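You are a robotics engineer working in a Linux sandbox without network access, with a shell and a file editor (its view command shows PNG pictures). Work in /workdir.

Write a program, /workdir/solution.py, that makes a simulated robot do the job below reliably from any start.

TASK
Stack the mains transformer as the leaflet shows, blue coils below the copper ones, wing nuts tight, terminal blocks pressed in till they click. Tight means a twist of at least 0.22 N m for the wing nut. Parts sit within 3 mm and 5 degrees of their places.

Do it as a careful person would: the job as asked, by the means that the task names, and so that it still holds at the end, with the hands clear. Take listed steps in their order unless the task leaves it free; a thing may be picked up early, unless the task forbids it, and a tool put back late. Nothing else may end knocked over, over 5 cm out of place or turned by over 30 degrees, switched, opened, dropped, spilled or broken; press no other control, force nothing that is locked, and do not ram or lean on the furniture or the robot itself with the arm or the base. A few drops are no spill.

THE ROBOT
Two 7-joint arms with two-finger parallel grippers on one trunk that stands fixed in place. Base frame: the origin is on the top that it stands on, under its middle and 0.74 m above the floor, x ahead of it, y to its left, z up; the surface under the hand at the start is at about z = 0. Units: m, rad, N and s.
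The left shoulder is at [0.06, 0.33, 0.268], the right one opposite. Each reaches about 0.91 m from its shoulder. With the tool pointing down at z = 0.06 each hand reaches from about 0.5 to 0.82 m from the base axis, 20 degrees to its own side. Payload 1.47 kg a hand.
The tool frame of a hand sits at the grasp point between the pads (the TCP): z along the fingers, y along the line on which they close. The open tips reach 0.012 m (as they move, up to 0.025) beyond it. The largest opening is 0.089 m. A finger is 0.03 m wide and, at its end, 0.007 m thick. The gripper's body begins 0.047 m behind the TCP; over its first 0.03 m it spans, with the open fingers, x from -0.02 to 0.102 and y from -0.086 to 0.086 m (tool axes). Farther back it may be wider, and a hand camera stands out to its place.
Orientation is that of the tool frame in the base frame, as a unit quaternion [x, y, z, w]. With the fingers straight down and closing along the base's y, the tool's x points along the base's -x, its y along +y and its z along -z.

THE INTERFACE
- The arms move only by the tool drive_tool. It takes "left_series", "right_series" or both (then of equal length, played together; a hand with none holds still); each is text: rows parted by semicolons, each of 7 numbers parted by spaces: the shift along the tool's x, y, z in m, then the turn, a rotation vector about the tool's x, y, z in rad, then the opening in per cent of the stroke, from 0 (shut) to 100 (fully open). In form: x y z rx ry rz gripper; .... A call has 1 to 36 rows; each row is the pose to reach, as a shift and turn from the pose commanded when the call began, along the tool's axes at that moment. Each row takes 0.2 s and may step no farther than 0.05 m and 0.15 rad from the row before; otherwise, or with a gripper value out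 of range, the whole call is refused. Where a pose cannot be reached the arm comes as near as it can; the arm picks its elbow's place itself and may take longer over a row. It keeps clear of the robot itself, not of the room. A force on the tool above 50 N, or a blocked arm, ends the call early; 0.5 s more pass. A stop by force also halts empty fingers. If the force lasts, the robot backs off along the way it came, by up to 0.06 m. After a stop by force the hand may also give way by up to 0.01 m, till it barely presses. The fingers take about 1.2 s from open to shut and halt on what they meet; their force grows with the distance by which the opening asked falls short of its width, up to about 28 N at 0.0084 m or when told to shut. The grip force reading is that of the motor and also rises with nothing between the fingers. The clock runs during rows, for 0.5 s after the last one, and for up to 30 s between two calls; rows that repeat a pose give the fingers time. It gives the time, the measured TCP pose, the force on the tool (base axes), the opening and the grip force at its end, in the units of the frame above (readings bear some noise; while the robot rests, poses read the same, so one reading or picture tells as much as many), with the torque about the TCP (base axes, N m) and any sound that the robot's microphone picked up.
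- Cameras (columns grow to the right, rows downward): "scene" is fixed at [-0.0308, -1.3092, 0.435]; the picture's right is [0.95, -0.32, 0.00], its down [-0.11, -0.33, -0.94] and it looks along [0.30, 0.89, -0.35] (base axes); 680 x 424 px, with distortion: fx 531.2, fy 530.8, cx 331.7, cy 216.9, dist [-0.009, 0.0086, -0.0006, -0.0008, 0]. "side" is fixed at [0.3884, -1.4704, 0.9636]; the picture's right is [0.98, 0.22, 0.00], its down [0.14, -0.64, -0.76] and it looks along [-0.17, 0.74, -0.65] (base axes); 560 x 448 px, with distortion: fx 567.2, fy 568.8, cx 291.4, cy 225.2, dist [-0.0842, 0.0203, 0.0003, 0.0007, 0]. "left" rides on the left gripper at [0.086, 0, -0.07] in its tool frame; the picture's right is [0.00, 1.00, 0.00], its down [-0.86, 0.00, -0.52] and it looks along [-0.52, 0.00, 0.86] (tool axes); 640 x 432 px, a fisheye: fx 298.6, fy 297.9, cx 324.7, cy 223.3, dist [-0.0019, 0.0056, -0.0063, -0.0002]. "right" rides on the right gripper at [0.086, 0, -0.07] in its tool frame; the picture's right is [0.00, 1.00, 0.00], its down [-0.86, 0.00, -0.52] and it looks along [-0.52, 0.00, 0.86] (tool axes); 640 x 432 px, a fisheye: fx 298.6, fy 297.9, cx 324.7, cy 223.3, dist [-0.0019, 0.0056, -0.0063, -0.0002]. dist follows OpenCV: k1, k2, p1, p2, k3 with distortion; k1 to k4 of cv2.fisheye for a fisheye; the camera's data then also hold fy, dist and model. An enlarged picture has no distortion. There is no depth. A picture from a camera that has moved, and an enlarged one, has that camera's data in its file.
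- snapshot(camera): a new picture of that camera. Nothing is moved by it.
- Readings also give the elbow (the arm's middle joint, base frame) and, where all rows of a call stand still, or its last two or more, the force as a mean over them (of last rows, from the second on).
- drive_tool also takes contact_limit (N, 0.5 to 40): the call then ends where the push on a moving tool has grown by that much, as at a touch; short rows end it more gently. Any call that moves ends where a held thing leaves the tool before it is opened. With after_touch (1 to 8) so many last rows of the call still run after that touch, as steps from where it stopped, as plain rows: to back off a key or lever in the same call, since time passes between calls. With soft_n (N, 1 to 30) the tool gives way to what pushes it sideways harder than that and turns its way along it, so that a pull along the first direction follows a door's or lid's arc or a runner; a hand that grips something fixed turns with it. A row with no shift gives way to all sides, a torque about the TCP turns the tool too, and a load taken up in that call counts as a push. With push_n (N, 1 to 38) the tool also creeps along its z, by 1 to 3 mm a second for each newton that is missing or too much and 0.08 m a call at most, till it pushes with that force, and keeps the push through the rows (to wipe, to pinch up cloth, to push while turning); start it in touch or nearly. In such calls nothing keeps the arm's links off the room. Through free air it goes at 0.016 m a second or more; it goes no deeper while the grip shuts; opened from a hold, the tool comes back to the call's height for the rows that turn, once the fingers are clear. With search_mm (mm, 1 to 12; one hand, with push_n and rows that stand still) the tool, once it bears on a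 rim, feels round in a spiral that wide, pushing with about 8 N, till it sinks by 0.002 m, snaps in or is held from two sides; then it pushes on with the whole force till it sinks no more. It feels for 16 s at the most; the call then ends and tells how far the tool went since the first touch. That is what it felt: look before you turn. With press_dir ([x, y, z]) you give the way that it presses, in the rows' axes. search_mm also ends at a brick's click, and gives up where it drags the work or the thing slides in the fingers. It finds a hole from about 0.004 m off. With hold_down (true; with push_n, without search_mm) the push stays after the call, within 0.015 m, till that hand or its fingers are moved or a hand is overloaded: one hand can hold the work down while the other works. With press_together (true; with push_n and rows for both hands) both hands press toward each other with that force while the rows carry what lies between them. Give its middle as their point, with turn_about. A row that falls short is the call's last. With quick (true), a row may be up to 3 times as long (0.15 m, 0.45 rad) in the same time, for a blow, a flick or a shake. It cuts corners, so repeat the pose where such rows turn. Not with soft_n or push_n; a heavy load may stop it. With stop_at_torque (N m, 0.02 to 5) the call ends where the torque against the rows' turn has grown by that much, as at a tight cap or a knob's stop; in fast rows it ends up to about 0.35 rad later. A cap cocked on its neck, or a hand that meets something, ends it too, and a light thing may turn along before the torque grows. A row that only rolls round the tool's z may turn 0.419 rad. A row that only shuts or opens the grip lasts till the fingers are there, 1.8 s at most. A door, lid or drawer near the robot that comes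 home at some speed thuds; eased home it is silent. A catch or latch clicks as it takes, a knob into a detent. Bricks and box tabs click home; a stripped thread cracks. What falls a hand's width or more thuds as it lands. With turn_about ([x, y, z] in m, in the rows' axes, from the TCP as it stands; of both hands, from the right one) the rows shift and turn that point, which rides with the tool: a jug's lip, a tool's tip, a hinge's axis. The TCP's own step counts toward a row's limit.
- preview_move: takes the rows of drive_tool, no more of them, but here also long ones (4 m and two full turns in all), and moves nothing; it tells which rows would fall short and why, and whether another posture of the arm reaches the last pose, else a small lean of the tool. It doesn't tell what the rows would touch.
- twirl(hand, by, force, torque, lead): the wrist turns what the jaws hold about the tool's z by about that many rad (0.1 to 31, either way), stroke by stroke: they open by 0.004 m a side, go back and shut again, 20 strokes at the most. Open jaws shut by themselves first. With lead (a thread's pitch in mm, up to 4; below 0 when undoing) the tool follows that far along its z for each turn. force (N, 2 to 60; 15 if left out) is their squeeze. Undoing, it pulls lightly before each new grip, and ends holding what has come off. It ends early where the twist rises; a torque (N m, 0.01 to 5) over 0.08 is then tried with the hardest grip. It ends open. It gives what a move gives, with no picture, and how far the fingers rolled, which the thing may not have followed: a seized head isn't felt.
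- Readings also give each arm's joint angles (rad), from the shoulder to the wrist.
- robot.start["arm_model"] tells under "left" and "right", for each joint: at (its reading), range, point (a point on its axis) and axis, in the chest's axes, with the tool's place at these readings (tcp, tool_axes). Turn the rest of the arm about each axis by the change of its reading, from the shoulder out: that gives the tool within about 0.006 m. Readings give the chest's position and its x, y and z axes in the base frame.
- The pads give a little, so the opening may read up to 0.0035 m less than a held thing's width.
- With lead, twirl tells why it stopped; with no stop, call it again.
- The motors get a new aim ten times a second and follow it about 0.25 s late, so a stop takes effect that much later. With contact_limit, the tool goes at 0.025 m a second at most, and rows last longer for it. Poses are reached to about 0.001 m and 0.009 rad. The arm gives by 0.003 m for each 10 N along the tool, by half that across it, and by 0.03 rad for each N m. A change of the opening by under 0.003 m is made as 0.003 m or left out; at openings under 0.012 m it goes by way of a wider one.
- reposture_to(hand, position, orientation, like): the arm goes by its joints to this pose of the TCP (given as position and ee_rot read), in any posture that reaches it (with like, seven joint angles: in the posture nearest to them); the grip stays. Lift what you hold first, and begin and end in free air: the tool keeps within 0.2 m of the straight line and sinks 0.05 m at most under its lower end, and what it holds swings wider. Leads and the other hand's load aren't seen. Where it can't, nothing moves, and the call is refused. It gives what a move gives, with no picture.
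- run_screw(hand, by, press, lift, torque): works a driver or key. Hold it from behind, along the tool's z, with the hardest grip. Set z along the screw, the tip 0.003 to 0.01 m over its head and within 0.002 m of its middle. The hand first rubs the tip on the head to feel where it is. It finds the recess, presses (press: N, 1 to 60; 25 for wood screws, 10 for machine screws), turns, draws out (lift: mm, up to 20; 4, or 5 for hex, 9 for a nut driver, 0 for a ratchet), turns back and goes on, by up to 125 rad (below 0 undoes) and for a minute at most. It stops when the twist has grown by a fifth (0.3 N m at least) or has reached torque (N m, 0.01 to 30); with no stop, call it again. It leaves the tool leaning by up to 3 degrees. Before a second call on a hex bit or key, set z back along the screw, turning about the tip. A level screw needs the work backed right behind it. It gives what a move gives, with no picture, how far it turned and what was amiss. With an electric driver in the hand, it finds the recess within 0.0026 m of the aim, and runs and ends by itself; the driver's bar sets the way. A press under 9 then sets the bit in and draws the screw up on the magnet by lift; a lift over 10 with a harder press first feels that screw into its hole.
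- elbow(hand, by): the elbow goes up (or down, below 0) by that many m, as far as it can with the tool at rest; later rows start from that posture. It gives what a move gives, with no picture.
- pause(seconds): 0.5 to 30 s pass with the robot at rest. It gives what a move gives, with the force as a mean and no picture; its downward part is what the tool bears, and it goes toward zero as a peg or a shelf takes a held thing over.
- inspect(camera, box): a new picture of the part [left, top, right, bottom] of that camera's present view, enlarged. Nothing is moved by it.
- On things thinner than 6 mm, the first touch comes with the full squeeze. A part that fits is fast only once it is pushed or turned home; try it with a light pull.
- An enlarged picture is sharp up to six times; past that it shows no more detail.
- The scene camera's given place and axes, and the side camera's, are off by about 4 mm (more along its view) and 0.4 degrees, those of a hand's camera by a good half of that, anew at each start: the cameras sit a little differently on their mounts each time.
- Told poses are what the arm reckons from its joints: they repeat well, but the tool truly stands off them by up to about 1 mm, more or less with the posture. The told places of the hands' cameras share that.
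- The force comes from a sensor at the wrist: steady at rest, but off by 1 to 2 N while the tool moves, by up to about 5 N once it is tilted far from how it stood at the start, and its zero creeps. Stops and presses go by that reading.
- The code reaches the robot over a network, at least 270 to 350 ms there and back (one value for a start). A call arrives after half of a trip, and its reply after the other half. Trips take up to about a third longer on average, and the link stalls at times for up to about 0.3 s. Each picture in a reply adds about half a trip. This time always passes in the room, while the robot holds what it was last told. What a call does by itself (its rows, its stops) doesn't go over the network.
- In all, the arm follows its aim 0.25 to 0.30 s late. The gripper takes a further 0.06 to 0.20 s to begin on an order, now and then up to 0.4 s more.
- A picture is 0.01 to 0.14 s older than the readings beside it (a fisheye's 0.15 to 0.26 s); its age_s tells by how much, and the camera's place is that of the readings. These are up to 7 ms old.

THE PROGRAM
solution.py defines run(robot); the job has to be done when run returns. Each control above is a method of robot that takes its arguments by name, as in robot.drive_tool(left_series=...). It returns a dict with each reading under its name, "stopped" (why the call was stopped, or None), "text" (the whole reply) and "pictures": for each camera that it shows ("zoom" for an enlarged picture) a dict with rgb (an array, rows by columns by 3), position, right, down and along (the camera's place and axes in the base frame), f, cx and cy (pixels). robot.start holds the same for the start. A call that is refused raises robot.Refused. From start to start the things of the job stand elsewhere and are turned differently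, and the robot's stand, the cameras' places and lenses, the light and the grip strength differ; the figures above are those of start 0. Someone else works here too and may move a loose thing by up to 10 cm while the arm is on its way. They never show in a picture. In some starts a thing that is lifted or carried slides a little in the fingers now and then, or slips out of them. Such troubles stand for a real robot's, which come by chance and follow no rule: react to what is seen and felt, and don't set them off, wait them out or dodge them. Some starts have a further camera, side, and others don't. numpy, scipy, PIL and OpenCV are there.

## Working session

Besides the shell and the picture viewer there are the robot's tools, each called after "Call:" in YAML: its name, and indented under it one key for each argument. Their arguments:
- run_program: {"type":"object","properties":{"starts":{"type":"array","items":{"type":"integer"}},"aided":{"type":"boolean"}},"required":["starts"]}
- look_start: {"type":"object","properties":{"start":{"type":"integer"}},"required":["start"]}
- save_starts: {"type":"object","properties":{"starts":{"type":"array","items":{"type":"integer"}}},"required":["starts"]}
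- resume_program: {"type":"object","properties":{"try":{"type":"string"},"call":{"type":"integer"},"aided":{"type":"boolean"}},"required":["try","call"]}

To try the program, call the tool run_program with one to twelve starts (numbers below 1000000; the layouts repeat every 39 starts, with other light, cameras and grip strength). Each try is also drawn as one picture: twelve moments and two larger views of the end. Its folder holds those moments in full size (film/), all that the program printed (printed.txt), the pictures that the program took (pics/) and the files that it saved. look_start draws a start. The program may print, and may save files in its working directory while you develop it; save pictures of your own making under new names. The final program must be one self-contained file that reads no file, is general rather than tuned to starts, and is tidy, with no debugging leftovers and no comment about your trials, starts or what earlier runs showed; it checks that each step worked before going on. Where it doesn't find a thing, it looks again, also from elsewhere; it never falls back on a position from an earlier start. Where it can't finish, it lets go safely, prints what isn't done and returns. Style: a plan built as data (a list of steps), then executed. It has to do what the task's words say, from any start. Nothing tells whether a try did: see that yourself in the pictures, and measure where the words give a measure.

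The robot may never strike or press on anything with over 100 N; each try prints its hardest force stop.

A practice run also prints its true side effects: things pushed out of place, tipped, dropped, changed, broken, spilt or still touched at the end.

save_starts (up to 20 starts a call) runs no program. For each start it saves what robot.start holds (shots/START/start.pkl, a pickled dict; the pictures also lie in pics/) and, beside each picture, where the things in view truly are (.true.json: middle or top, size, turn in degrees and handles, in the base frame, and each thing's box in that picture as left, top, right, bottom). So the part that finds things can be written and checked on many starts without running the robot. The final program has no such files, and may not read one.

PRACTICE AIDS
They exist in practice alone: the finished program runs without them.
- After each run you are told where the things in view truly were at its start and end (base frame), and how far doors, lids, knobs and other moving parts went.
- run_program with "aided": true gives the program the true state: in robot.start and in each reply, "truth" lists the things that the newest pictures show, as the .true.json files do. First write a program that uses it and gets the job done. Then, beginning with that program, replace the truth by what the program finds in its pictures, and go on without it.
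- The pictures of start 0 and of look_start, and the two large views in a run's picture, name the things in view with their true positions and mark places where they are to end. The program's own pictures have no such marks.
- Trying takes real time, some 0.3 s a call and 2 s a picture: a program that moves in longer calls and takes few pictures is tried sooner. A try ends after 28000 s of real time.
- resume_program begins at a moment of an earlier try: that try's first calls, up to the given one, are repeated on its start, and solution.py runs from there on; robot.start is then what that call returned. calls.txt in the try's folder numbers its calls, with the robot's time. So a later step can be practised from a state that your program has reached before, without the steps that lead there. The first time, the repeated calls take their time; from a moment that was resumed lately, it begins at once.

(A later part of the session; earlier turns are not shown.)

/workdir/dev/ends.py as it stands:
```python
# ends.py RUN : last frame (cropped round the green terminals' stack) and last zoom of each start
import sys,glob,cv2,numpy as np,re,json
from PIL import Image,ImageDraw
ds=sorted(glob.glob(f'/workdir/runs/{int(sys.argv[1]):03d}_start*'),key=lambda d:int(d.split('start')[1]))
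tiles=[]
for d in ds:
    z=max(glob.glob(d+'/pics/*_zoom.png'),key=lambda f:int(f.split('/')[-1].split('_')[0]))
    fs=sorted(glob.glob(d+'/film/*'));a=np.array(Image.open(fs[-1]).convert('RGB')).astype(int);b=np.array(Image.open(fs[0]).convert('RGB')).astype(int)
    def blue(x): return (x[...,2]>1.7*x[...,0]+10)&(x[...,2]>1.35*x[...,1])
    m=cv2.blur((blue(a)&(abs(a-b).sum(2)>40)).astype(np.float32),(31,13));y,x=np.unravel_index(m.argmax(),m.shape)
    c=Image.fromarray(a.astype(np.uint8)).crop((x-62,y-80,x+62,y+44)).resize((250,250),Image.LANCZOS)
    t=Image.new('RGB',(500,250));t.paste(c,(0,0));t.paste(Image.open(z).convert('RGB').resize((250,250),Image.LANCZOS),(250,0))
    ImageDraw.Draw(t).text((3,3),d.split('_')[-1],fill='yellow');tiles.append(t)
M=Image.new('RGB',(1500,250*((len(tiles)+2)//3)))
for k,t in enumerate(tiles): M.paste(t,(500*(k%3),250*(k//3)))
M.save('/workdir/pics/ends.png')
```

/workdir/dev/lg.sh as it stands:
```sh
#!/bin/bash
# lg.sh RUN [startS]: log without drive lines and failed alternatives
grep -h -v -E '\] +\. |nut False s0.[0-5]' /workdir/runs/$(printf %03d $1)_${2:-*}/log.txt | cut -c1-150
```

Call:
run_program:
  starts: [98,61,63,101,60,64,66,67,79,81,82,83]

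```text
start 98: the program ran to its end; ended at 2765 s after 1170 calls; force stops 0; side effects: none; picture: runs/047_start98/film.png
truly, at the start (base frame, m): transformer core middle [0.321, -0.059, 0.075], turned -99.0 degrees; iron yoke middle [0.359, 0.239, 0.012], turned -100.0 degrees; clamp bar middle [0.177, -0.036, 0.016], turned -70.0 degrees; fibre spacer middle [0.208, 0.202, 0.02], turned -90.0 degrees; primary coil middle [0.127, 0.129, 0.014], turned 94.0 degrees; fibre spacer middle [0.208, 0.118, 0.02], turned -90.0 degrees; secondary coil middle [0.338, -0.465, 0.014], turned -93.0 degrees; stud sleeve middle [0.305, -0.215, 0.057], turned -87.0 degrees; steel washer middle [0.175, -0.221, 0.02], turned -87.0 degrees; fibre spacer middle [0.292, 0.202, 0.02], turned -90.0 degrees; primary coil middle [0.223, 0.28, 0.014], turned -109.0 degrees; fibre spacer middle [0.292, 0.118, 0.02], turned -90.0 degrees; secondary coil middle [-0.004, -0.163, 0.014], turned 146.0 degrees; stud sleeve middle [0.31, -0.335, 0.057], turned -87.0 degrees; steel washer middle [0.18, -0.341, 0.02], turned -87.0 degrees; wing nut middle [0.253, -0.365, 0.018], turned -80.0 degrees
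truly, at the end (base frame, m): transformer core middle [0.32, -0.059, 0.075], turned -99.0 degrees; iron yoke middle [0.321, -0.059, 0.115], turned -99.0 degrees; clamp bar middle [0.321, -0.059, 0.131], turned -99.0 degrees; fibre spacer middle [0.315, -0.096, 0.071], turned -99.0 degrees; primary coil middle [0.327, -0.021, 0.054], turned 171.0 degrees; fibre spacer middle [0.315, -0.096, 0.037], turned 81.0 degrees; secondary coil middle [0.315, -0.097, 0.088], turned -9.0 degrees; stud sleeve middle [0.334, 0.021, 0.081], turned -79.0 degrees; steel washer middle [0.333, 0.02, 0.137], turned -122.0 degrees; fibre spacer middle [0.327, -0.021, 0.071], turned -9.0 degrees; primary coil middle [0.315, -0.097, 0.054], turned 81.0 degrees; fibre spacer middle [0.327, -0.021, 0.037], turned -99.0 degrees; secondary coil middle [0.326, -0.021, 0.088], turned 171.0 degrees; stud sleeve middle [0.308, -0.14, 0.081], turned -51.0 degrees; steel washer middle [0.308, -0.139, 0.137], turned -60.0 degrees; wing nut middle [0.333, 0.021, 0.149], turned -77.0 degrees
the fingers did not close on the copper coil; trying again
the copper coil is not where it was; looking for it
the washer lies a little differently; trying again
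the left arm finds no way there; trying again
the nut lies a little differently; trying again
the terminal lies a little differently; trying again
the terminal lies a little differently; trying again
the terminal lies a little differently; trying again

start 61: the program ran to its end; ended at 12285 s after 4074 calls; force stops 2, the hardest at 50 N; side effects: none; picture: runs/047_start61/film.png
truly, at the start (base frame, m): transformer core middle [0.332, -0.096, 0.075], turned -88.0 degrees; iron yoke middle [0.467, -0.096, 0.012], turned 60.0 degrees; clamp bar middle [0.229, -0.069, 0.016], turned -75.0 degrees; fibre spacer middle [0.186, 0.219, 0.02], turned -68.0 degrees; primary coil middle [0.38, 0.266, 0.014], turned -81.0 degrees; fibre spacer middle [0.218, 0.141, 0.02], turned -68.0 degrees; secondary coil middle [0.529, -0.418, 0.014], turned 27.0 degrees; stud sleeve middle [0.385, -0.24, 0.057], turned -90.0 degrees; steel washer middle [0.255, -0.24, 0.02], turned -90.0 degrees; fibre spacer middle [0.264, 0.25, 0.02], turned -68.0 degrees; primary coil middle [0.46, 0.04, 0.014], turned 131.0 degrees; fibre spacer middle [0.296, 0.173, 0.02], turned -68.0 degrees; secondary coil middle [0.506, -0.319, 0.014], turned -142.0 degrees; stud sleeve middle [0.385, -0.36, 0.057], turned -90.0 degrees; steel washer middle [0.255, -0.36, 0.02], turned -90.0 degrees; wing nut middle [0.141, -0.046, 0.008], turned -170.0 degrees
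truly, at the end (base frame, m): transformer core middle [0.332, -0.096, 0.075], turned -88.0 degrees; iron yoke middle [0.332, -0.096, 0.116], turned 92.0 degrees; clamp bar middle [0.333, -0.096, 0.132], turned -88.0 degrees; fibre spacer middle [0.331, -0.058, 0.071], turned -178.0 degrees; primary coil middle [0.334, -0.134, 0.054], turned -178.0 degrees; fibre spacer middle [0.331, -0.058, 0.037], turned -88.0 degrees; secondary coil middle [0.334, -0.134, 0.088], turned -178.0 degrees; stud sleeve middle [0.329, -0.015, 0.081], turned -61.0 degrees; steel washer middle [0.33, -0.015, 0.137], turned -148.0 degrees; fibre spacer middle [0.334, -0.134, 0.071], turned -88.0 degrees; primary coil middle [0.331, -0.058, 0.054], turned -178.0 degrees; fibre spacer middle [0.334, -0.133, 0.037], turned -178.0 degrees; secondary coil middle [0.332, -0.057, 0.088], turned -178.0 degrees; stud sleeve middle [0.334, -0.177, 0.081], turned -58.0 degrees; steel washer middle [0.335, -0.176, 0.137], turned -38.0 degrees; wing nut middle [0.33, -0.015, 0.149], turned -5.0 degrees
the copper coil slipped from the fingers; looking for it
the nut slipped from the fingers; looking for it
the right arm met something on its way; trying again
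the right arm met something on its way; trying again
Stopped: a nut is nowhere to be seen. Not done: nut, tightening the nuts, terminal, terminal.

start 63: the program ran to its end; ended at 2266 s after 1045 calls; force stops 0; side effects: none; picture: runs/047_start63/film.png
truly, at the start (base frame, m): transformer core middle [0.405, 0.013, 0.075], turned -92.0 degrees; iron yoke middle [0.189, 0.399, 0.012], turned 130.0 degrees; clamp bar middle [0.195, 0.063, 0.016], turned -101.0 degrees; fibre spacer middle [0.327, 0.321, 0.02], turned -104.0 degrees; primary coil middle [0.395, 0.457, 0.014], turned -160.0 degrees; fibre spacer middle [0.307, 0.24, 0.02], turned -104.0 degrees; secondary coil middle [0.159, -0.39, 0.014], turned 107.0 degrees; stud sleeve middle [0.379, -0.156, 0.057], turned -92.0 degrees; steel washer middle [0.249, -0.151, 0.02], turned -92.0 degrees; fibre spacer middle [0.409, 0.3, 0.02], turned -104.0 degrees; primary coil middle [0.146, 0.268, 0.014], turned 161.0 degrees; fibre spacer middle [0.388, 0.219, 0.02], turned -104.0 degrees; secondary coil middle [0.408, -0.37, 0.014], turned 23.0 degrees; stud sleeve middle [0.374, -0.276, 0.057], turned -92.0 degrees; steel washer middle [0.244, -0.271, 0.02], turned -92.0 degrees; wing nut middle [0.329, -0.368, 0.008], turned 159.0 degrees
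truly, at the end (base frame, m): transformer core middle [0.405, 0.013, 0.075], turned -92.0 degrees; iron yoke middle [0.405, 0.013, 0.115], turned -92.0 degrees; clamp bar middle [0.405, 0.014, 0.131], turned -92.0 degrees; fibre spacer middle [0.404, -0.025, 0.071], turned 178.0 degrees; primary coil middle [0.404, -0.025, 0.054], turned 88.0 degrees; fibre spacer middle [0.404, -0.024, 0.037], turned 88.0 degrees; secondary coil middle [0.404, -0.024, 0.088], turned -92.0 degrees; stud sleeve middle [0.407, 0.095, 0.081], turned -63.0 degrees; steel washer middle [0.408, 0.094, 0.137], turned -105.0 degrees; fibre spacer middle [0.406, 0.05, 0.071], turned 178.0 degrees; primary coil middle [0.407, 0.05, 0.054], turned 178.0 degrees; fibre spacer middle [0.406, 0.051, 0.037], turned -92.0 degrees; secondary coil middle [0.407, 0.051, 0.088], turned 88.0 degrees; stud sleeve middle [0.402, -0.067, 0.081], turned -68.0 degrees; steel washer middle [0.403, -0.068, 0.137], turned -122.0 degrees; wing nut middle [0.402, -0.068, 0.149], turned 173.0 degrees
the right arm fell short; trying again
the right arm finds no way there; trying again
the right arm finds no way there; trying again
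the right arm finds no way there; trying again
the bar stops short of its seat; trying again
the terminal lies a little differently; trying again
the terminal lies a little differently; trying again

start 101: the program ran to its end; ended at 2242 s after 1042 calls; force stops 0; side effects: none; picture: runs/047_start101/film.png
truly, at the start (base frame, m): transformer core middle [0.273, 0.012, 0.075], turned -85.0 degrees; iron yoke middle [0.225, 0.362, 0.012], turned -178.0 degrees; clamp bar middle [0.151, -0.016, 0.016], turned -95.0 degrees; fibre spacer middle [0.169, 0.293, 0.02], turned -87.0 degrees; primary coil middle [0.052, 0.203, 0.014], turned -16.0 degrees; fibre spacer middle [0.173, 0.209, 0.02], turned -87.0 degrees; secondary coil middle [-0.035, -0.202, 0.014], turned -115.0 degrees; stud sleeve middle [0.335, -0.19, 0.057], turned -90.0 degrees; steel washer middle [0.205, -0.19, 0.02], turned -90.0 degrees; fibre spacer middle [0.253, 0.298, 0.02], turned -87.0 degrees; primary coil middle [0.391, 0.197, 0.014], turned 129.0 degrees; fibre spacer middle [0.257, 0.214, 0.02], turned -87.0 degrees; secondary coil middle [0.287, -0.398, 0.014], turned -14.0 degrees; stud sleeve middle [0.335, -0.31, 0.057], turned -90.0 degrees; steel washer middle [0.205, -0.31, 0.02], turned -90.0 degrees; wing nut middle [0.277, -0.493, 0.008], turned -177.0 degrees
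truly, at the end (base frame, m): transformer core middle [0.273, 0.012, 0.075], turned -86.0 degrees; iron yoke middle [0.272, 0.013, 0.115], turned 94.0 degrees; clamp bar middle [0.273, 0.012, 0.131], turned -85.0 degrees; fibre spacer middle [0.276, -0.026, 0.071], turned -86.0 degrees; primary coil middle [0.276, -0.026, 0.054], turned -176.0 degrees; fibre spacer middle [0.276, -0.025, 0.037], turned -86.0 degrees; secondary coil middle [0.27, 0.05, 0.088], turned 95.0 degrees; stud sleeve middle [0.266, 0.093, 0.081], turned -54.0 degrees; steel washer middle [0.267, 0.092, 0.137], turned -147.0 degrees; fibre spacer middle [0.27, 0.05, 0.071], turned -86.0 degrees; primary coil middle [0.27, 0.05, 0.054], turned -176.0 degrees; fibre spacer middle [0.27, 0.05, 0.037], turned -86.0 degrees; secondary coil middle [0.276, -0.025, 0.088], turned -176.0 degrees; stud sleeve middle [0.279, -0.069, 0.081], turned -41.0 degrees; steel washer middle [0.279, -0.069, 0.137], turned -146.0 degrees; wing nut middle [0.279, -0.068, 0.149], turned -20.0 degrees
the right arm finds no way there; trying again
the right arm finds no way there; trying again
the fingers did not close on the nut; trying again
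the nut lies a little differently; trying again
the terminal lies a little differently; trying again
the terminal lies a little differently; trying again

start 60: the program ran to its end; ended at 2542 s after 1094 calls; force stops 0; side effects: none; picture: runs/047_start60/film.png
truly, at the start (base frame, m): transformer core middle [0.319, 0.046, 0.075], turned -89.0 degrees; iron yoke middle [0.425, 0.004, 0.012], turned 93.0 degrees; clamp bar middle [0.187, 0.108, 0.016], turned -71.0 degrees; fibre spacer middle [0.377, 0.288, 0.02], turned -94.0 degrees; primary coil middle [0.251, 0.262, 0.014], turned -78.0 degrees; fibre spacer middle [0.371, 0.204, 0.02], turned -94.0 degrees; secondary coil middle [0.11, -0.125, 0.014], turned 79.0 degrees; stud sleeve middle [0.387, -0.113, 0.057], turned -92.0 degrees; steel washer middle [0.257, -0.109, 0.02], turned -92.0 degrees; fibre spacer middle [0.461, 0.282, 0.02], turned -94.0 degrees; primary coil middle [0.439, 0.43, 0.014], turned 38.0 degrees; fibre spacer middle [0.455, 0.198, 0.02], turned -94.0 degrees; secondary coil middle [0.468, -0.161, 0.014], turned 119.0 degrees; stud sleeve middle [0.383, -0.233, 0.057], turned -92.0 degrees; steel washer middle [0.253, -0.229, 0.02], turned -92.0 degrees; wing nut middle [0.189, -0.346, 0.008], turned -18.0 degrees
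truly, at the end (base frame, m): transformer core middle [0.319, 0.046, 0.075], turned -89.0 degrees; iron yoke middle [0.32, 0.046, 0.115], turned 91.0 degrees; clamp bar middle [0.32, 0.047, 0.131], turned -89.0 degrees; fibre spacer middle [0.319, 0.084, 0.071], turned -179.0 degrees; primary coil middle [0.319, 0.085, 0.054], turned -89.0 degrees; fibre spacer middle [0.319, 0.084, 0.037], turned -89.0 degrees; secondary coil middle [0.32, 0.008, 0.088], turned 91.0 degrees; stud sleeve middle [0.318, 0.128, 0.081], turned -60.0 degrees; steel washer middle [0.318, 0.128, 0.137], turned -109.0 degrees; fibre spacer middle [0.32, 0.009, 0.071], turned -89.0 degrees; primary coil middle [0.32, 0.008, 0.054], turned -89.0 degrees; fibre spacer middle [0.321, 0.008, 0.037], turned -89.0 degrees; secondary coil middle [0.319, 0.085, 0.088], turned 91.0 degrees; stud sleeve middle [0.321, -0.034, 0.081], turned -89.0 degrees; steel washer middle [0.321, -0.035, 0.137], turned -151.0 degrees; wing nut middle [0.321, -0.035, 0.149], turned -69.0 degrees
the nut lies a little differently; trying again
the fingers did not close on the nut; trying again
the left arm finds no way there; trying again
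the left arm finds no way there; trying again
the right arm finds no way there; trying again
the fingers did not close on the nut; trying again
the nut is not where it was; looking for it
the terminal lies a little differently; trying again
the terminal lies a little differently; trying again
the terminal lies a little differently; trying again

start 64: the program ran to its end; ended at 1912 s after 885 calls; force stops 0; side effects: none; picture: runs/047_start64/film.png
truly, at the start (base frame, m): transformer core middle [0.339, -0.059, 0.075], turned -97.0 degrees; iron yoke middle [0.158, 0.193, 0.012], turned -99.0 degrees; clamp bar middle [0.216, -0.037, 0.016], turned -86.0 degrees; fibre spacer middle [0.337, 0.2, 0.02], turned -99.0 degrees; primary coil middle [0.224, 0.316, 0.014], turned -62.0 degrees; fibre spacer middle [0.324, 0.117, 0.02], turned -99.0 degrees; secondary coil middle [0.423, -0.48, 0.014], turned 16.0 degrees; stud sleeve middle [0.313, -0.241, 0.057], turned -94.0 degrees; steel washer middle [0.183, -0.232, 0.02], turned -94.0 degrees; fibre spacer middle [0.42, 0.187, 0.02], turned -99.0 degrees; primary coil middle [0.335, 0.332, 0.014], turned 31.0 degrees; fibre spacer middle [0.406, 0.104, 0.02], turned -99.0 degrees; secondary coil middle [0.47, -0.381, 0.014], turned 74.0 degrees; stud sleeve middle [0.305, -0.361, 0.057], turned -94.0 degrees; steel washer middle [0.175, -0.352, 0.02], turned -94.0 degrees; wing nut middle [0.478, -0.013, 0.008], turned 144.0 degrees
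truly, at the end (base frame, m): transformer core middle [0.339, -0.059, 0.075], turned -97.0 degrees; iron yoke middle [0.339, -0.058, 0.115], turned -97.0 degrees; clamp bar middle [0.339, -0.059, 0.131], turned -97.0 degrees; fibre spacer middle [0.344, -0.021, 0.071], turned -97.0 degrees; primary coil middle [0.334, -0.096, 0.054], turned 82.0 degrees; fibre spacer middle [0.344, -0.022, 0.037], turned -97.0 degrees; secondary coil middle [0.334, -0.097, 0.088], turned 82.0 degrees; stud sleeve middle [0.349, 0.02, 0.081], turned -84.0 degrees; steel washer middle [0.35, 0.021, 0.137], turned -119.0 degrees; fibre spacer middle [0.334, -0.097, 0.071], turned 172.0 degrees; primary coil middle [0.344, -0.022, 0.054], turned 83.0 degrees; fibre spacer middle [0.334, -0.097, 0.037], turned 172.0 degrees; secondary coil middle [0.344, -0.021, 0.088], turned 173.0 degrees; stud sleeve middle [0.328, -0.14, 0.081], turned -56.0 degrees; steel washer middle [0.328, -0.14, 0.137], turned -39.0 degrees; wing nut middle [0.349, 0.021, 0.149], turned 15.0 degrees
the left arm finds no way there; trying again
the terminal lies a little differently; trying again
the terminal lies a little differently; trying again

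start 66: the program ran to its end; ended at 1873 s after 880 calls; force stops 0; side effects: none; picture: runs/047_start66/film.png
truly, at the start (base frame, m): transformer core middle [0.325, -0.246, 0.075], turned -93.0 degrees; iron yoke middle [0.404, 0.122, 0.012], turned -124.0 degrees; clamp bar middle [0.206, -0.201, 0.016], turned -100.0 degrees; fibre spacer middle [0.319, 0.006, 0.02], turned -89.0 degrees; primary coil middle [0.155, -0.005, 0.014], turned -79.0 degrees; fibre spacer middle [0.32, -0.078, 0.02], turned -89.0 degrees; secondary coil middle [0.502, -0.688, 0.014], turned -92.0 degrees; stud sleeve middle [0.391, -0.471, 0.057], turned -98.0 degrees; steel washer middle [0.262, -0.454, 0.02], turned -98.0 degrees; fibre spacer middle [0.403, 0.007, 0.02], turned -89.0 degrees; primary coil middle [0.229, 0.117, 0.014], turned -98.0 degrees; fibre spacer middle [0.404, -0.077, 0.02], turned -89.0 degrees; secondary coil middle [0.157, -0.522, 0.014], turned -109.0 degrees; stud sleeve middle [0.375, -0.59, 0.057], turned -98.0 degrees; steel washer middle [0.246, -0.573, 0.02], turned -98.0 degrees; wing nut middle [0.18, -0.367, 0.008], turned 87.0 degrees
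truly, at the end (base frame, m): transformer core middle [0.325, -0.246, 0.075], turned -93.0 degrees; iron yoke middle [0.325, -0.247, 0.115], turned 87.0 degrees; clamp bar middle [0.325, -0.247, 0.131], turned -93.0 degrees; fibre spacer middle [0.327, -0.209, 0.071], turned -93.0 degrees; primary coil middle [0.327, -0.208, 0.054], turned -3.0 degrees; fibre spacer middle [0.327, -0.208, 0.037], turned -93.0 degrees; secondary coil middle [0.323, -0.285, 0.088], turned -3.0 degrees; stud sleeve middle [0.33, -0.166, 0.081], turned -40.0 degrees; steel washer middle [0.329, -0.165, 0.137], turned -40.0 degrees; fibre spacer middle [0.324, -0.285, 0.071], turned 177.0 degrees; primary coil middle [0.324, -0.284, 0.054], turned 87.0 degrees; fibre spacer middle [0.323, -0.285, 0.037], turned -93.0 degrees; secondary coil middle [0.327, -0.208, 0.088], turned -93.0 degrees; stud sleeve middle [0.32, -0.328, 0.081], turned -55.0 degrees; steel washer middle [0.321, -0.327, 0.137], turned -85.0 degrees; wing nut middle [0.321, -0.327, 0.149], turned -42.0 degrees
the terminal lies a little differently; trying again
the terminal lies a little differently; trying again

start 67: the program ran to its end; ended at 1943 s after 904 calls; force stops 0; side effects: none; picture: runs/047_start67/film.png
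truly, at the start (base frame, m): transformer core middle [0.419, 0.02, 0.075], turned -115.0 degrees; iron yoke middle [0.432, 0.267, 0.012], turned -76.0 degrees; clamp bar middle [0.275, 0.083, 0.016], turned -82.0 degrees; fibre spacer middle [0.214, 0.326, 0.02], turned -98.0 degrees; primary coil middle [0.298, 0.482, 0.014], turned 21.0 degrees; fibre spacer middle [0.203, 0.243, 0.02], turned -98.0 degrees; secondary coil middle [0.229, -0.364, 0.014], turned -138.0 degrees; stud sleeve middle [0.369, -0.141, 0.057], turned -87.0 degrees; steel washer middle [0.239, -0.148, 0.02], turned -87.0 degrees; fibre spacer middle [0.298, 0.315, 0.02], turned -98.0 degrees; primary coil middle [0.532, 0.429, 0.014], turned -36.0 degrees; fibre spacer middle [0.287, 0.232, 0.02], turned -98.0 degrees; secondary coil middle [0.481, -0.327, 0.014], turned 100.0 degrees; stud sleeve middle [0.376, -0.261, 0.057], turned -87.0 degrees; steel washer middle [0.246, -0.268, 0.02], turned -87.0 degrees; wing nut middle [0.461, -0.176, 0.008], turned -143.0 degrees
truly, at the end (base frame, m): transformer core middle [0.419, 0.02, 0.075], turned -115.0 degrees; iron yoke middle [0.42, 0.019, 0.115], turned -115.0 degrees; clamp bar middle [0.419, 0.021, 0.131], turned -116.0 degrees; fibre spacer middle [0.403, -0.014, 0.071], turned -25.0 degrees; primary coil middle [0.403, -0.015, 0.054], turned -115.0 degrees; fibre spacer middle [0.403, -0.015, 0.037], turned 155.0 degrees; secondary coil middle [0.403, -0.015, 0.088], turned -115.0 degrees; stud sleeve middle [0.454, 0.093, 0.081], turned -51.0 degrees; steel washer middle [0.454, 0.092, 0.137], turned -111.0 degrees; fibre spacer middle [0.436, 0.054, 0.071], turned -115.0 degrees; primary coil middle [0.435, 0.054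, 0.054], turned -25.0 degrees; fibre spacer middle [0.436, 0.054, 0.037], turned -115.0 degrees; secondary coil middle [0.435, 0.054, 0.088], turned 155.0 degrees; stud sleeve middle [0.384, -0.054, 0.081], turned -69.0 degrees; steel washer middle [0.385, -0.054, 0.137], turned -142.0 degrees; wing nut middle [0.454, 0.093, 0.149], turned -97.0 degrees
the terminal lies a little differently; trying again

start 79: the program ran to its end; ended at 2212 s after 999 calls; force stops 0; side effects: none; picture: runs/047_start79/film.png
truly, at the start (base frame, m): transformer core middle [0.382, -0.173, 0.075], turned -160.0 degrees; iron yoke middle [0.438, 0.224, 0.012], turned -134.0 degrees; clamp bar middle [0.215, -0.109, 0.016], turned -106.0 degrees; fibre spacer middle [0.371, 0.069, 0.02], turned -116.0 degrees; primary coil middle [0.208, 0.094, 0.014], turned 59.0 degrees; fibre spacer middle [0.333, -0.006, 0.02], turned -116.0 degrees; secondary coil middle [0.561, -0.399, 0.014], turned 38.0 degrees; stud sleeve middle [0.375, -0.37, 0.057], turned -92.0 degrees; steel washer middle [0.245, -0.365, 0.02], turned -92.0 degrees; fibre spacer middle [0.446, 0.032, 0.02], turned -116.0 degrees; primary coil middle [0.229, 0.246, 0.014], turned -28.0 degrees; fibre spacer middle [0.409, -0.043, 0.02], turned -116.0 degrees; secondary coil middle [0.148, -0.559, 0.014], turned 138.0 degrees; stud sleeve middle [0.37, -0.489, 0.057], turned -92.0 degrees; steel washer middle [0.241, -0.484, 0.02], turned -92.0 degrees; wing nut middle [0.162, -0.481, 0.008], turned -95.0 degrees
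truly, at the end (base frame, m): transformer core middle [0.382, -0.173, 0.075], turned -160.0 degrees; iron yoke middle [0.382, -0.172, 0.115], turned -161.0 degrees; clamp bar middle [0.382, -0.173, 0.131], turned 20.0 degrees; fibre spacer middle [0.346, -0.187, 0.071], turned 110.0 degrees; primary coil middle [0.417, -0.16, 0.054], turned 20.0 degrees; fibre spacer middle [0.345, -0.186, 0.037], turned 110.0 degrees; secondary coil middle [0.418, -0.16, 0.088], turned 110.0 degrees; stud sleeve middle [0.458, -0.145, 0.081], turned -72.0 degrees; steel washer middle [0.458, -0.145, 0.137], turned -34.0 degrees; fibre spacer middle [0.417, -0.16, 0.071], turned -160.0 degrees; primary coil middle [0.345, -0.187, 0.054], turned -160.0 degrees; fibre spacer middle [0.417, -0.161, 0.037], turned -160.0 degrees; secondary coil middle [0.346, -0.186, 0.088], turned -160.0 degrees; stud sleeve middle [0.306, -0.2, 0.081], turned -44.0 degrees; steel washer middle [0.306, -0.2, 0.137], turned -35.0 degrees; wing nut middle [0.305, -0.201, 0.149], turned 69.0 degrees
the nut slipped from the fingers; looking for it
the terminal lies a little differently; trying again
the terminal lies a little differently; trying again

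start 81: the program ran to its end; ended at 1846 s after 891 calls; force stops 0; side effects: none; picture: runs/047_start81/film.png
truly, at the start (base frame, m): transformer core middle [0.333, -0.433, 0.075], turned 98.0 degrees; iron yoke middle [0.439, -0.544, 0.012], turned 86.0 degrees; clamp bar middle [0.208, -0.429, 0.016], turned -92.0 degrees; fibre spacer middle [0.204, -0.153, 0.02], turned -113.0 degrees; primary coil middle [0.305, -0.058, 0.014], turned 101.0 degrees; fibre spacer middle [0.17, -0.23, 0.02], turned -113.0 degrees; secondary coil middle [0.033, -0.74, 0.014], turned -154.0 degrees; stud sleeve middle [0.387, -0.651, 0.057], turned -86.0 degrees; steel washer middle [0.257, -0.66, 0.02], turned -86.0 degrees; fibre spacer middle [0.281, -0.187, 0.02], turned -113.0 degrees; primary coil middle [0.187, -0.041, 0.014], turned 84.0 degrees; fibre spacer middle [0.248, -0.264, 0.02], turned -113.0 degrees; secondary coil middle [0.087, -0.652, 0.014], turned -143.0 degrees; stud sleeve middle [0.395, -0.771, 0.057], turned -86.0 degrees; steel washer middle [0.265, -0.779, 0.02], turned -86.0 degrees; wing nut middle [0.241, -0.902, 0.008], turned 30.0 degrees
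truly, at the end (base frame, m): transformer core middle [0.333, -0.433, 0.075], turned 98.0 degrees; iron yoke middle [0.331, -0.434, 0.115], turned 99.0 degrees; clamp bar middle [0.332, -0.434, 0.131], turned -82.0 degrees; fibre spacer middle [0.339, -0.471, 0.071], turned -172.0 degrees; primary coil middle [0.328, -0.395, 0.054], turned -172.0 degrees; fibre spacer middle [0.328, -0.396, 0.071], turned -172.0 degrees; secondary coil middle [0.338, -0.472, 0.088], turned 8.0 degrees; stud sleeve middle [0.321, -0.354, 0.081], turned -48.0 degrees; steel washer middle [0.321, -0.353, 0.137], turned -93.0 degrees; fibre spacer middle [0.338, -0.471, 0.037], turned 98.0 degrees; primary coil middle [0.338, -0.471, 0.054], turned -82.0 degrees; fibre spacer middle [0.328, -0.396, 0.037], turned 8.0 degrees; secondary coil middle [0.328, -0.396, 0.088], turned -172.0 degrees; stud sleeve middle [0.344, -0.514, 0.081], turned -60.0 degrees; steel washer middle [0.343, -0.513, 0.137], turned -122.0 degrees; wing nut middle [0.344, -0.514, 0.149], turned -152.0 degrees
the left arm finds no way there; trying again
the terminal lies a little differently; trying again
the terminal lies a little differently; trying again
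the terminal lies a little differently; trying again

start 82: the program ran to its end; ended at 3171 s after 1433 calls; force stops 0; side effects: none; picture: runs/047_start82/film.png
truly, at the start (base frame, m): transformer core middle [0.328, -0.074, 0.075], turned -80.0 degrees; iron yoke middle [0.419, -0.131, 0.012], turned 85.0 degrees; clamp bar middle [0.195, -0.048, 0.016], turned -94.0 degrees; fibre spacer middle [0.332, 0.166, 0.02], turned -88.0 degrees; primary coil middle [0.117, 0.164, 0.014], turned 4.0 degrees; fibre spacer middle [0.336, 0.082, 0.02], turned -88.0 degrees; secondary coil middle [0.112, -0.415, 0.014], turned -77.0 degrees; stud sleeve middle [0.403, -0.269, 0.057], turned -91.0 degrees; steel washer middle [0.274, -0.266, 0.02], turned -91.0 degrees; fibre spacer middle [0.416, 0.17, 0.02], turned -88.0 degrees; primary coil middle [0.482, 0.296, 0.014], turned -38.0 degrees; fibre spacer middle [0.42, 0.086, 0.02], turned -88.0 degrees; secondary coil middle [0.079, -0.228, 0.014], turned -83.0 degrees; stud sleeve middle [0.401, -0.389, 0.057], turned -91.0 degrees; steel washer middle [0.271, -0.386, 0.02], turned -91.0 degrees; wing nut middle [0.142, -0.177, 0.008], turned -85.0 degrees
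truly, at the end (base frame, m): transformer core middle [0.328, -0.074, 0.075], turned -80.0 degrees; iron yoke middle [0.328, -0.074, 0.115], turned -80.0 degrees; clamp bar middle [0.327, -0.074, 0.131], turned -80.0 degrees; fibre spacer middle [0.322, -0.037, 0.071], turned -80.0 degrees; primary coil middle [0.321, -0.037, 0.054], turned 100.0 degrees; fibre spacer middle [0.321, -0.037, 0.037], turned -80.0 degrees; secondary coil middle [0.335, -0.112, 0.088], turned 10.0 degrees; stud sleeve middle [0.314, 0.006, 0.081], turned -57.0 degrees; steel washer middle [0.313, 0.005, 0.137], turned -117.0 degrees; fibre spacer middle [0.334, -0.111, 0.071], turned 100.0 degrees; primary coil middle [0.335, -0.111, 0.054], turned -170.0 degrees; fibre spacer middle [0.335, -0.111, 0.037], turned 100.0 degrees; secondary coil middle [0.322, -0.036, 0.088], turned 100.0 degrees; stud sleeve middle [0.342, -0.154, 0.081], turned -47.0 degrees; steel washer middle [0.342, -0.154, 0.137], turned -28.0 degrees; wing nut middle [0.314, 0.006, 0.149], turned -92.0 degrees
the spacer slipped from the fingers; looking for it
the spacer is not seen in the fingers; trying again
the spacer is not seen in the fingers; trying again
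the right arm finds no way there; trying again
the right arm finds no way there; trying again
the right arm finds no way there; trying again
the right arm finds no way there; trying again
the blue coil slipped from the fingers; looking for it
the left arm finds no way there; trying again
the left arm finds no way there; trying again
the right arm met something on its way; trying again
the right arm finds no way there; trying again
the terminal lies a little differently; trying again
the terminal lies a little differently; trying again

start 83: the program ran to its end; ended at 1916 s after 879 calls; force stops 0; side effects: none; picture: runs/047_start83/film.png
truly, at the start (base frame, m): transformer core middle [0.329, -0.191, 0.075], turned -91.0 degrees; iron yoke middle [0.451, -0.209, 0.012], turned -156.0 degrees; clamp bar middle [0.234, -0.149, 0.016], turned -90.0 degrees; fibre spacer middle [0.244, 0.115, 0.02], turned -108.0 degrees; primary coil middle [0.277, 0.284, 0.014], turned -114.0 degrees; fibre spacer middle [0.218, 0.035, 0.02], turned -108.0 degrees; secondary coil middle [0.348, -0.555, 0.014], turned 16.0 degrees; stud sleeve middle [0.364, -0.345, 0.057], turned -86.0 degrees; steel washer middle [0.234, -0.353, 0.02], turned -86.0 degrees; fibre spacer middle [0.324, 0.09, 0.02], turned -108.0 degrees; primary coil middle [0.419, 0.209, 0.014], turned -52.0 degrees; fibre spacer middle [0.298, 0.01, 0.02], turned -108.0 degrees; secondary coil middle [0.257, -0.56, 0.014], turned 65.0 degrees; stud sleeve middle [0.371, -0.465, 0.057], turned -86.0 degrees; steel washer middle [0.242, -0.473, 0.02], turned -86.0 degrees; wing nut middle [0.214, -0.271, 0.008], turned 12.0 degrees
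truly, at the end (base frame, m): transformer core middle [0.329, -0.191, 0.075], turned -91.0 degrees; iron yoke middle [0.329, -0.192, 0.115], turned -91.0 degrees; clamp bar middle [0.329, -0.191, 0.131], turned -91.0 degrees; fibre spacer middle [0.329, -0.229, 0.071], turned 89.0 degrees; primary coil middle [0.329, -0.229, 0.054], turned 89.0 degrees; fibre spacer middle [0.329, -0.23, 0.037], turned 179.0 degrees; secondary coil middle [0.33, -0.153, 0.088], turned -1.0 degrees; stud sleeve middle [0.331, -0.111, 0.081], turned -42.0 degrees; steel washer middle [0.331, -0.11, 0.137], turned 6.0 degrees; fibre spacer middle [0.33, -0.153, 0.071], turned -91.0 degrees; primary coil middle [0.33, -0.153, 0.054], turned -1.0 degrees; fibre spacer middle [0.33, -0.153, 0.037], turned -91.0 degrees; secondary coil middle [0.329, -0.229, 0.088], turned 180.0 degrees; stud sleeve middle [0.329, -0.273, 0.081], turned -42.0 degrees; steel washer middle [0.329, -0.272, 0.137], turned -54.0 degrees; wing nut middle [0.33, -0.11, 0.149], turned -99.0 degrees
the terminal lies a little differently; trying again
the terminal lies a little differently; trying again
```

```bash
cd /workdir && python3 dev/ends.py 47; bash dev/lg.sh 47 start61 | grep -E "LEG|TROUBLE|LOCATE|drag|END|SLID|SEARCH|GUESS" | awk '{c=substr($1,2)+0} c>=440' | cut -c1-165 | head -60
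```

```text
[454 1006 841s] LEG bar (228.5 -68.3 16.0 y104.9 t0.0) left w30 (228.5 -68.3 35.0 h-75 l-0) -> (331.8 -95.8 148.4 h-88 l0) last 0.4s
[483 1063 876s] LEG washer (255.0 -238.3 19.5 y-0.0 t0.0) left w24 (255.0 -238.3 40.2 h-0 l0) -> (329.1 -14.7 157.3 h-58 l-0) last 1.1s
[509 1108 913s] LEG washer (254.2 -359.0 19.5 y-0.0 t0.0) right w24 (250.4 -358.0 43.5 h-15 l-15) -> (332.5 -178.7 160.2 h32 l-15) last 0.6s
[537 1163 971s] LEG nut (139.9 -44.3 8.0 y-173.3 t0.0) left w39 (140.6 -50.2 28.3 h-83 l-0) -> (383.0 79.9 28.3 h-60 l-0) stop 9.6s
[559 1216 999s] LEG nut (378.3 83.3 8.0 y-149.7 t18.3) right w39 (374.1 86.6 27.5 h120 l-0) -> (435.7 19.4 26.5 h-79 l62) stop 5.4s
[572 1261 1014s] TROUBLE in swing : the nut slipped from the fingers
[587 1290 1026s] SEARCH#90 nut [389.44 197.89  82.67] 4 views
[587 1290 1076s]   GUESSES ['357 200 10 s0.70', '192 119 17 s0.31', '323 200 19 s0.25', '294 272 13 s0.20']
[599 1344 1112s] LOCATE#91 nut guess (357.0 199.9 9.6 y-12.5 t1.5) -> (357.2 199.7 10.5 y-12.7 t0.0) slant 0 s0.64 4 views 20s None
[599 1344 1114s] LEG nut (357.2 199.7 10.5 y-12.7 t0.0) left w39 (357.0 198.5 29.6 h-103 l-30) -> (329.6 -15.8 174.5 h-58 l-30) last 1.5s
[729 1631 1384s] SEARCH#114 nut [ 334.99 -176.32  156.41] 4 views
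[729 1631 1476s]   GUESSES ['198 -335 2 s0.40', '229 -109 12 s0.29', '335 -177 151 s0.22', '233 -42 14 s0.22']
[736 1672 1490s] TROUBLE in swing : the left arm finds no way there
[751 1708 1542s] LOCATE#115 nut guess (198.0 -334.8 2.3 y63.2 t17.6) -> (204.4 -335.7 8.0 y5.5 t18.3) slant 0 s0.69 4 views 37s None
[751 1708 1552s] LEG nut (204.4 -335.7 8.0 y5.5 t18.3) left w0 (196.7 -336.6 43.8 h30 l-15) -> (169.9 -271.9 43.8 h30 l-15) stop 9.9s
[751 1708 1552s]  > drag
[779 1792 1580s] TROUBLE in swing : the left arm finds no way there
[786 1801 1584s] TROUBLE in swing : the left arm finds no way there
[802 1840 1599s] SEARCH#116 nut [ 178.39 -271.15    8.05] 4 views
[802 1840 1654s]   GUESSES ['198 -323 8 s0.48', '81 -265 25 s0.38', '221 -117 19 s0.21', '179 -273 3 s0.18']
[813 1889 1667s] TROUBLE in swing : the left arm finds no way there
[828 1925 1705s] LOCATE#117 nut guess (197.9 -322.5 7.7 y15.4 t45.8) -> (199.7 -315.5 11.3 y33.2 t24.3) slant 24 s0.30 4 views 24s None
[841 1973 1743s] LOCATE#119 nut guess (81.2 -264.6 24.5 y169.1 t38.6) -> (78.3 -262.9 28.8 y161.8 t45.7) slant 46 s0.12 4 views 22s None
[860 2030 1779s] LOCATE#120 nut guess (221.3 -116.6 19.4 y64.2 t46.5) -> (224.4 -115.6 15.1 y59.8 t35.1) slant 57 s0.06 4 views 17s None
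[879 2076 1795s] TROUBLE in swing : the left arm finds no way there
[895 2116 1810s] SEARCH#121 nut [ 190.   -224.87    0.  ] 4 views
[895 2116 1844s]   GUESSES ['197 -322 7 s0.50', '203 -41 9 s0.28', '83 -267 24 s0.21', '219 -128 11 s0.20']
[905 2166 1858s] TROUBLE in swing : the left arm finds no way there
[920 2202 1887s] LOCATE#122 nut guess (197.3 -322.3 7.3 y17.4 t45.2) -> (199.6 -315.6 11.4 y33.6 t24.0) slant 24 s0.33 4 views 15s None
[932 2243 1901s] SEARCH#123 nut [ 190.   -484.87    0.  ] 4 views
[932 2243 1930s]   GUESSES ['200 -315 7 s0.67', '191 -642 7 s0.44', '214 -361 9 s0.41', '283 -653 10 s0.30']
[943 2292 1943s] TROUBLE in swing : the left arm finds no way there
[958 2328 1970s] LOCATE#124 nut guess (199.7 -314.9 7.2 y31.2 t25.8) -> (200.3 -317.0 11.1 y42.4 t12.7) slant 13 s0.31 4 views 15s None
[970 2365 1981s] TROUBLE in swing : the left arm finds no way there
[982 2372 1985s] TROUBLE in swing : the left arm finds no way there
[1004 2418 2003s] SEARCH#125 nut [ -50.   -224.87    0.  ] 4 views
[1004 2418 2032s]   GUESSES ['82 -265 26 s0.20', '-57 -37 14 s0.19', '-60 -197 7 s0.15', '76 -241 4 s0.13']
[1016 2471 2050s] SEARCH#126 nut [ 450.   -224.87    0.  ] 4 views
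[1016 2471 2084s]   GUESSES ['525 -232 14 s0.35', '289 -118 100 s0.33', '329 -170 154 s0.32', '376 -179 13 s0.29']
[1029 2531 2101s] SEARCH#127 nut [190.    35.13   0.  ] 4 views
[1029 2531 2132s]   GUESSES ['239 -113 3 s0.42', '207 -36 16 s0.39', '305 7 12 s0.34', '188 119 12 s0.32']
[1042 2589 2148s] SEARCH#128 nut [ -50.   -484.87    0.  ] 4 views
[1042 2589 2175s]   GUESSES ['59 -556 7 s0.35', '9 -376 15 s0.16', '-33 -452 4 s0.11', '-78 -551 4 s-0.05']
[1056 2648 2195s] SEARCH#129 nut [ 450.   -484.87    0.  ] 4 views
[1056 2648 2222s]   GUESSES ['335 -612 10 s0.26', '283 -668 3 s0.23', '400 -654 6 s0.21', '395 -620 3 s0.18']
[1069 2706 2240s] SEARCH#130 nut [450.    35.13   0.  ] 4 views
[1069 2706 2274s]   GUESSES ['307 -118 131 s0.29', '374 -171 54 s0.29', '335 171 16 s0.28', '326 -57 145 s0.18']
[1075 2746 2286s] TROUBLE in swing : the right arm finds no way there
[1084 2762 2293s] SEARCH#131 nut [190.   295.13   0.  ] 3 views
[1084 2762 2315s]   GUESSES ['169 171 18 s0.33', '190 117 15 s0.25', '330 173 20 s0.21', '165 245 20 s0.19']
[1091 2793 2324s] TROUBLE in swing : the right arm finds no way there
[1105 2802 2330s] TROUBLE in swing : the right arm finds no way there
[1124 2838 2343s] SEARCH#132 nut [-50.   295.13   0.  ] 2 views
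[1124 2838 2358s]   GUESSES ['145 199 20 s0.47', '-89 360 15 s0.37', '162 249 12 s0.35', '-88 330 15 s0.20']
[1135 2878 2371s] TROUBLE in swing : the right arm finds no way there
[1150 2912 2397s] LOCATE#133 nut guess (144.8 199.3 19.9 y98.0 t40.0) -> (153.2 204.3 22.2 y85.2 t38.8) slant 55 s0.16 4 views 14s None
[1163 2957 2411s] SEARCH#134 nut [450.   295.13   0.  ] 4 views
[1163 2957 2440s]   GUESSES ['356 487 18 s0.33', '296 272 13 s0.23', '340 171 14 s0.13', '252 443 17 s0.12']
[1180 3020 2474s] LOCATE#135 nut guess (191.0 -641.9 7.4 y-100.3 t30.9) -> (190.1 -648.9 12.0 y-91.2 t13.1) slant 13 s0.35 4 views 12s None
[1197 3067 2504s] LOCATE#136 nut guess (239.4 -113.2 3.2 y-168.0 t30.6) -> (230.0 -124.7 22.5 y-95.3 t0.0) slant 0 s0.10 4 views 14s None
```

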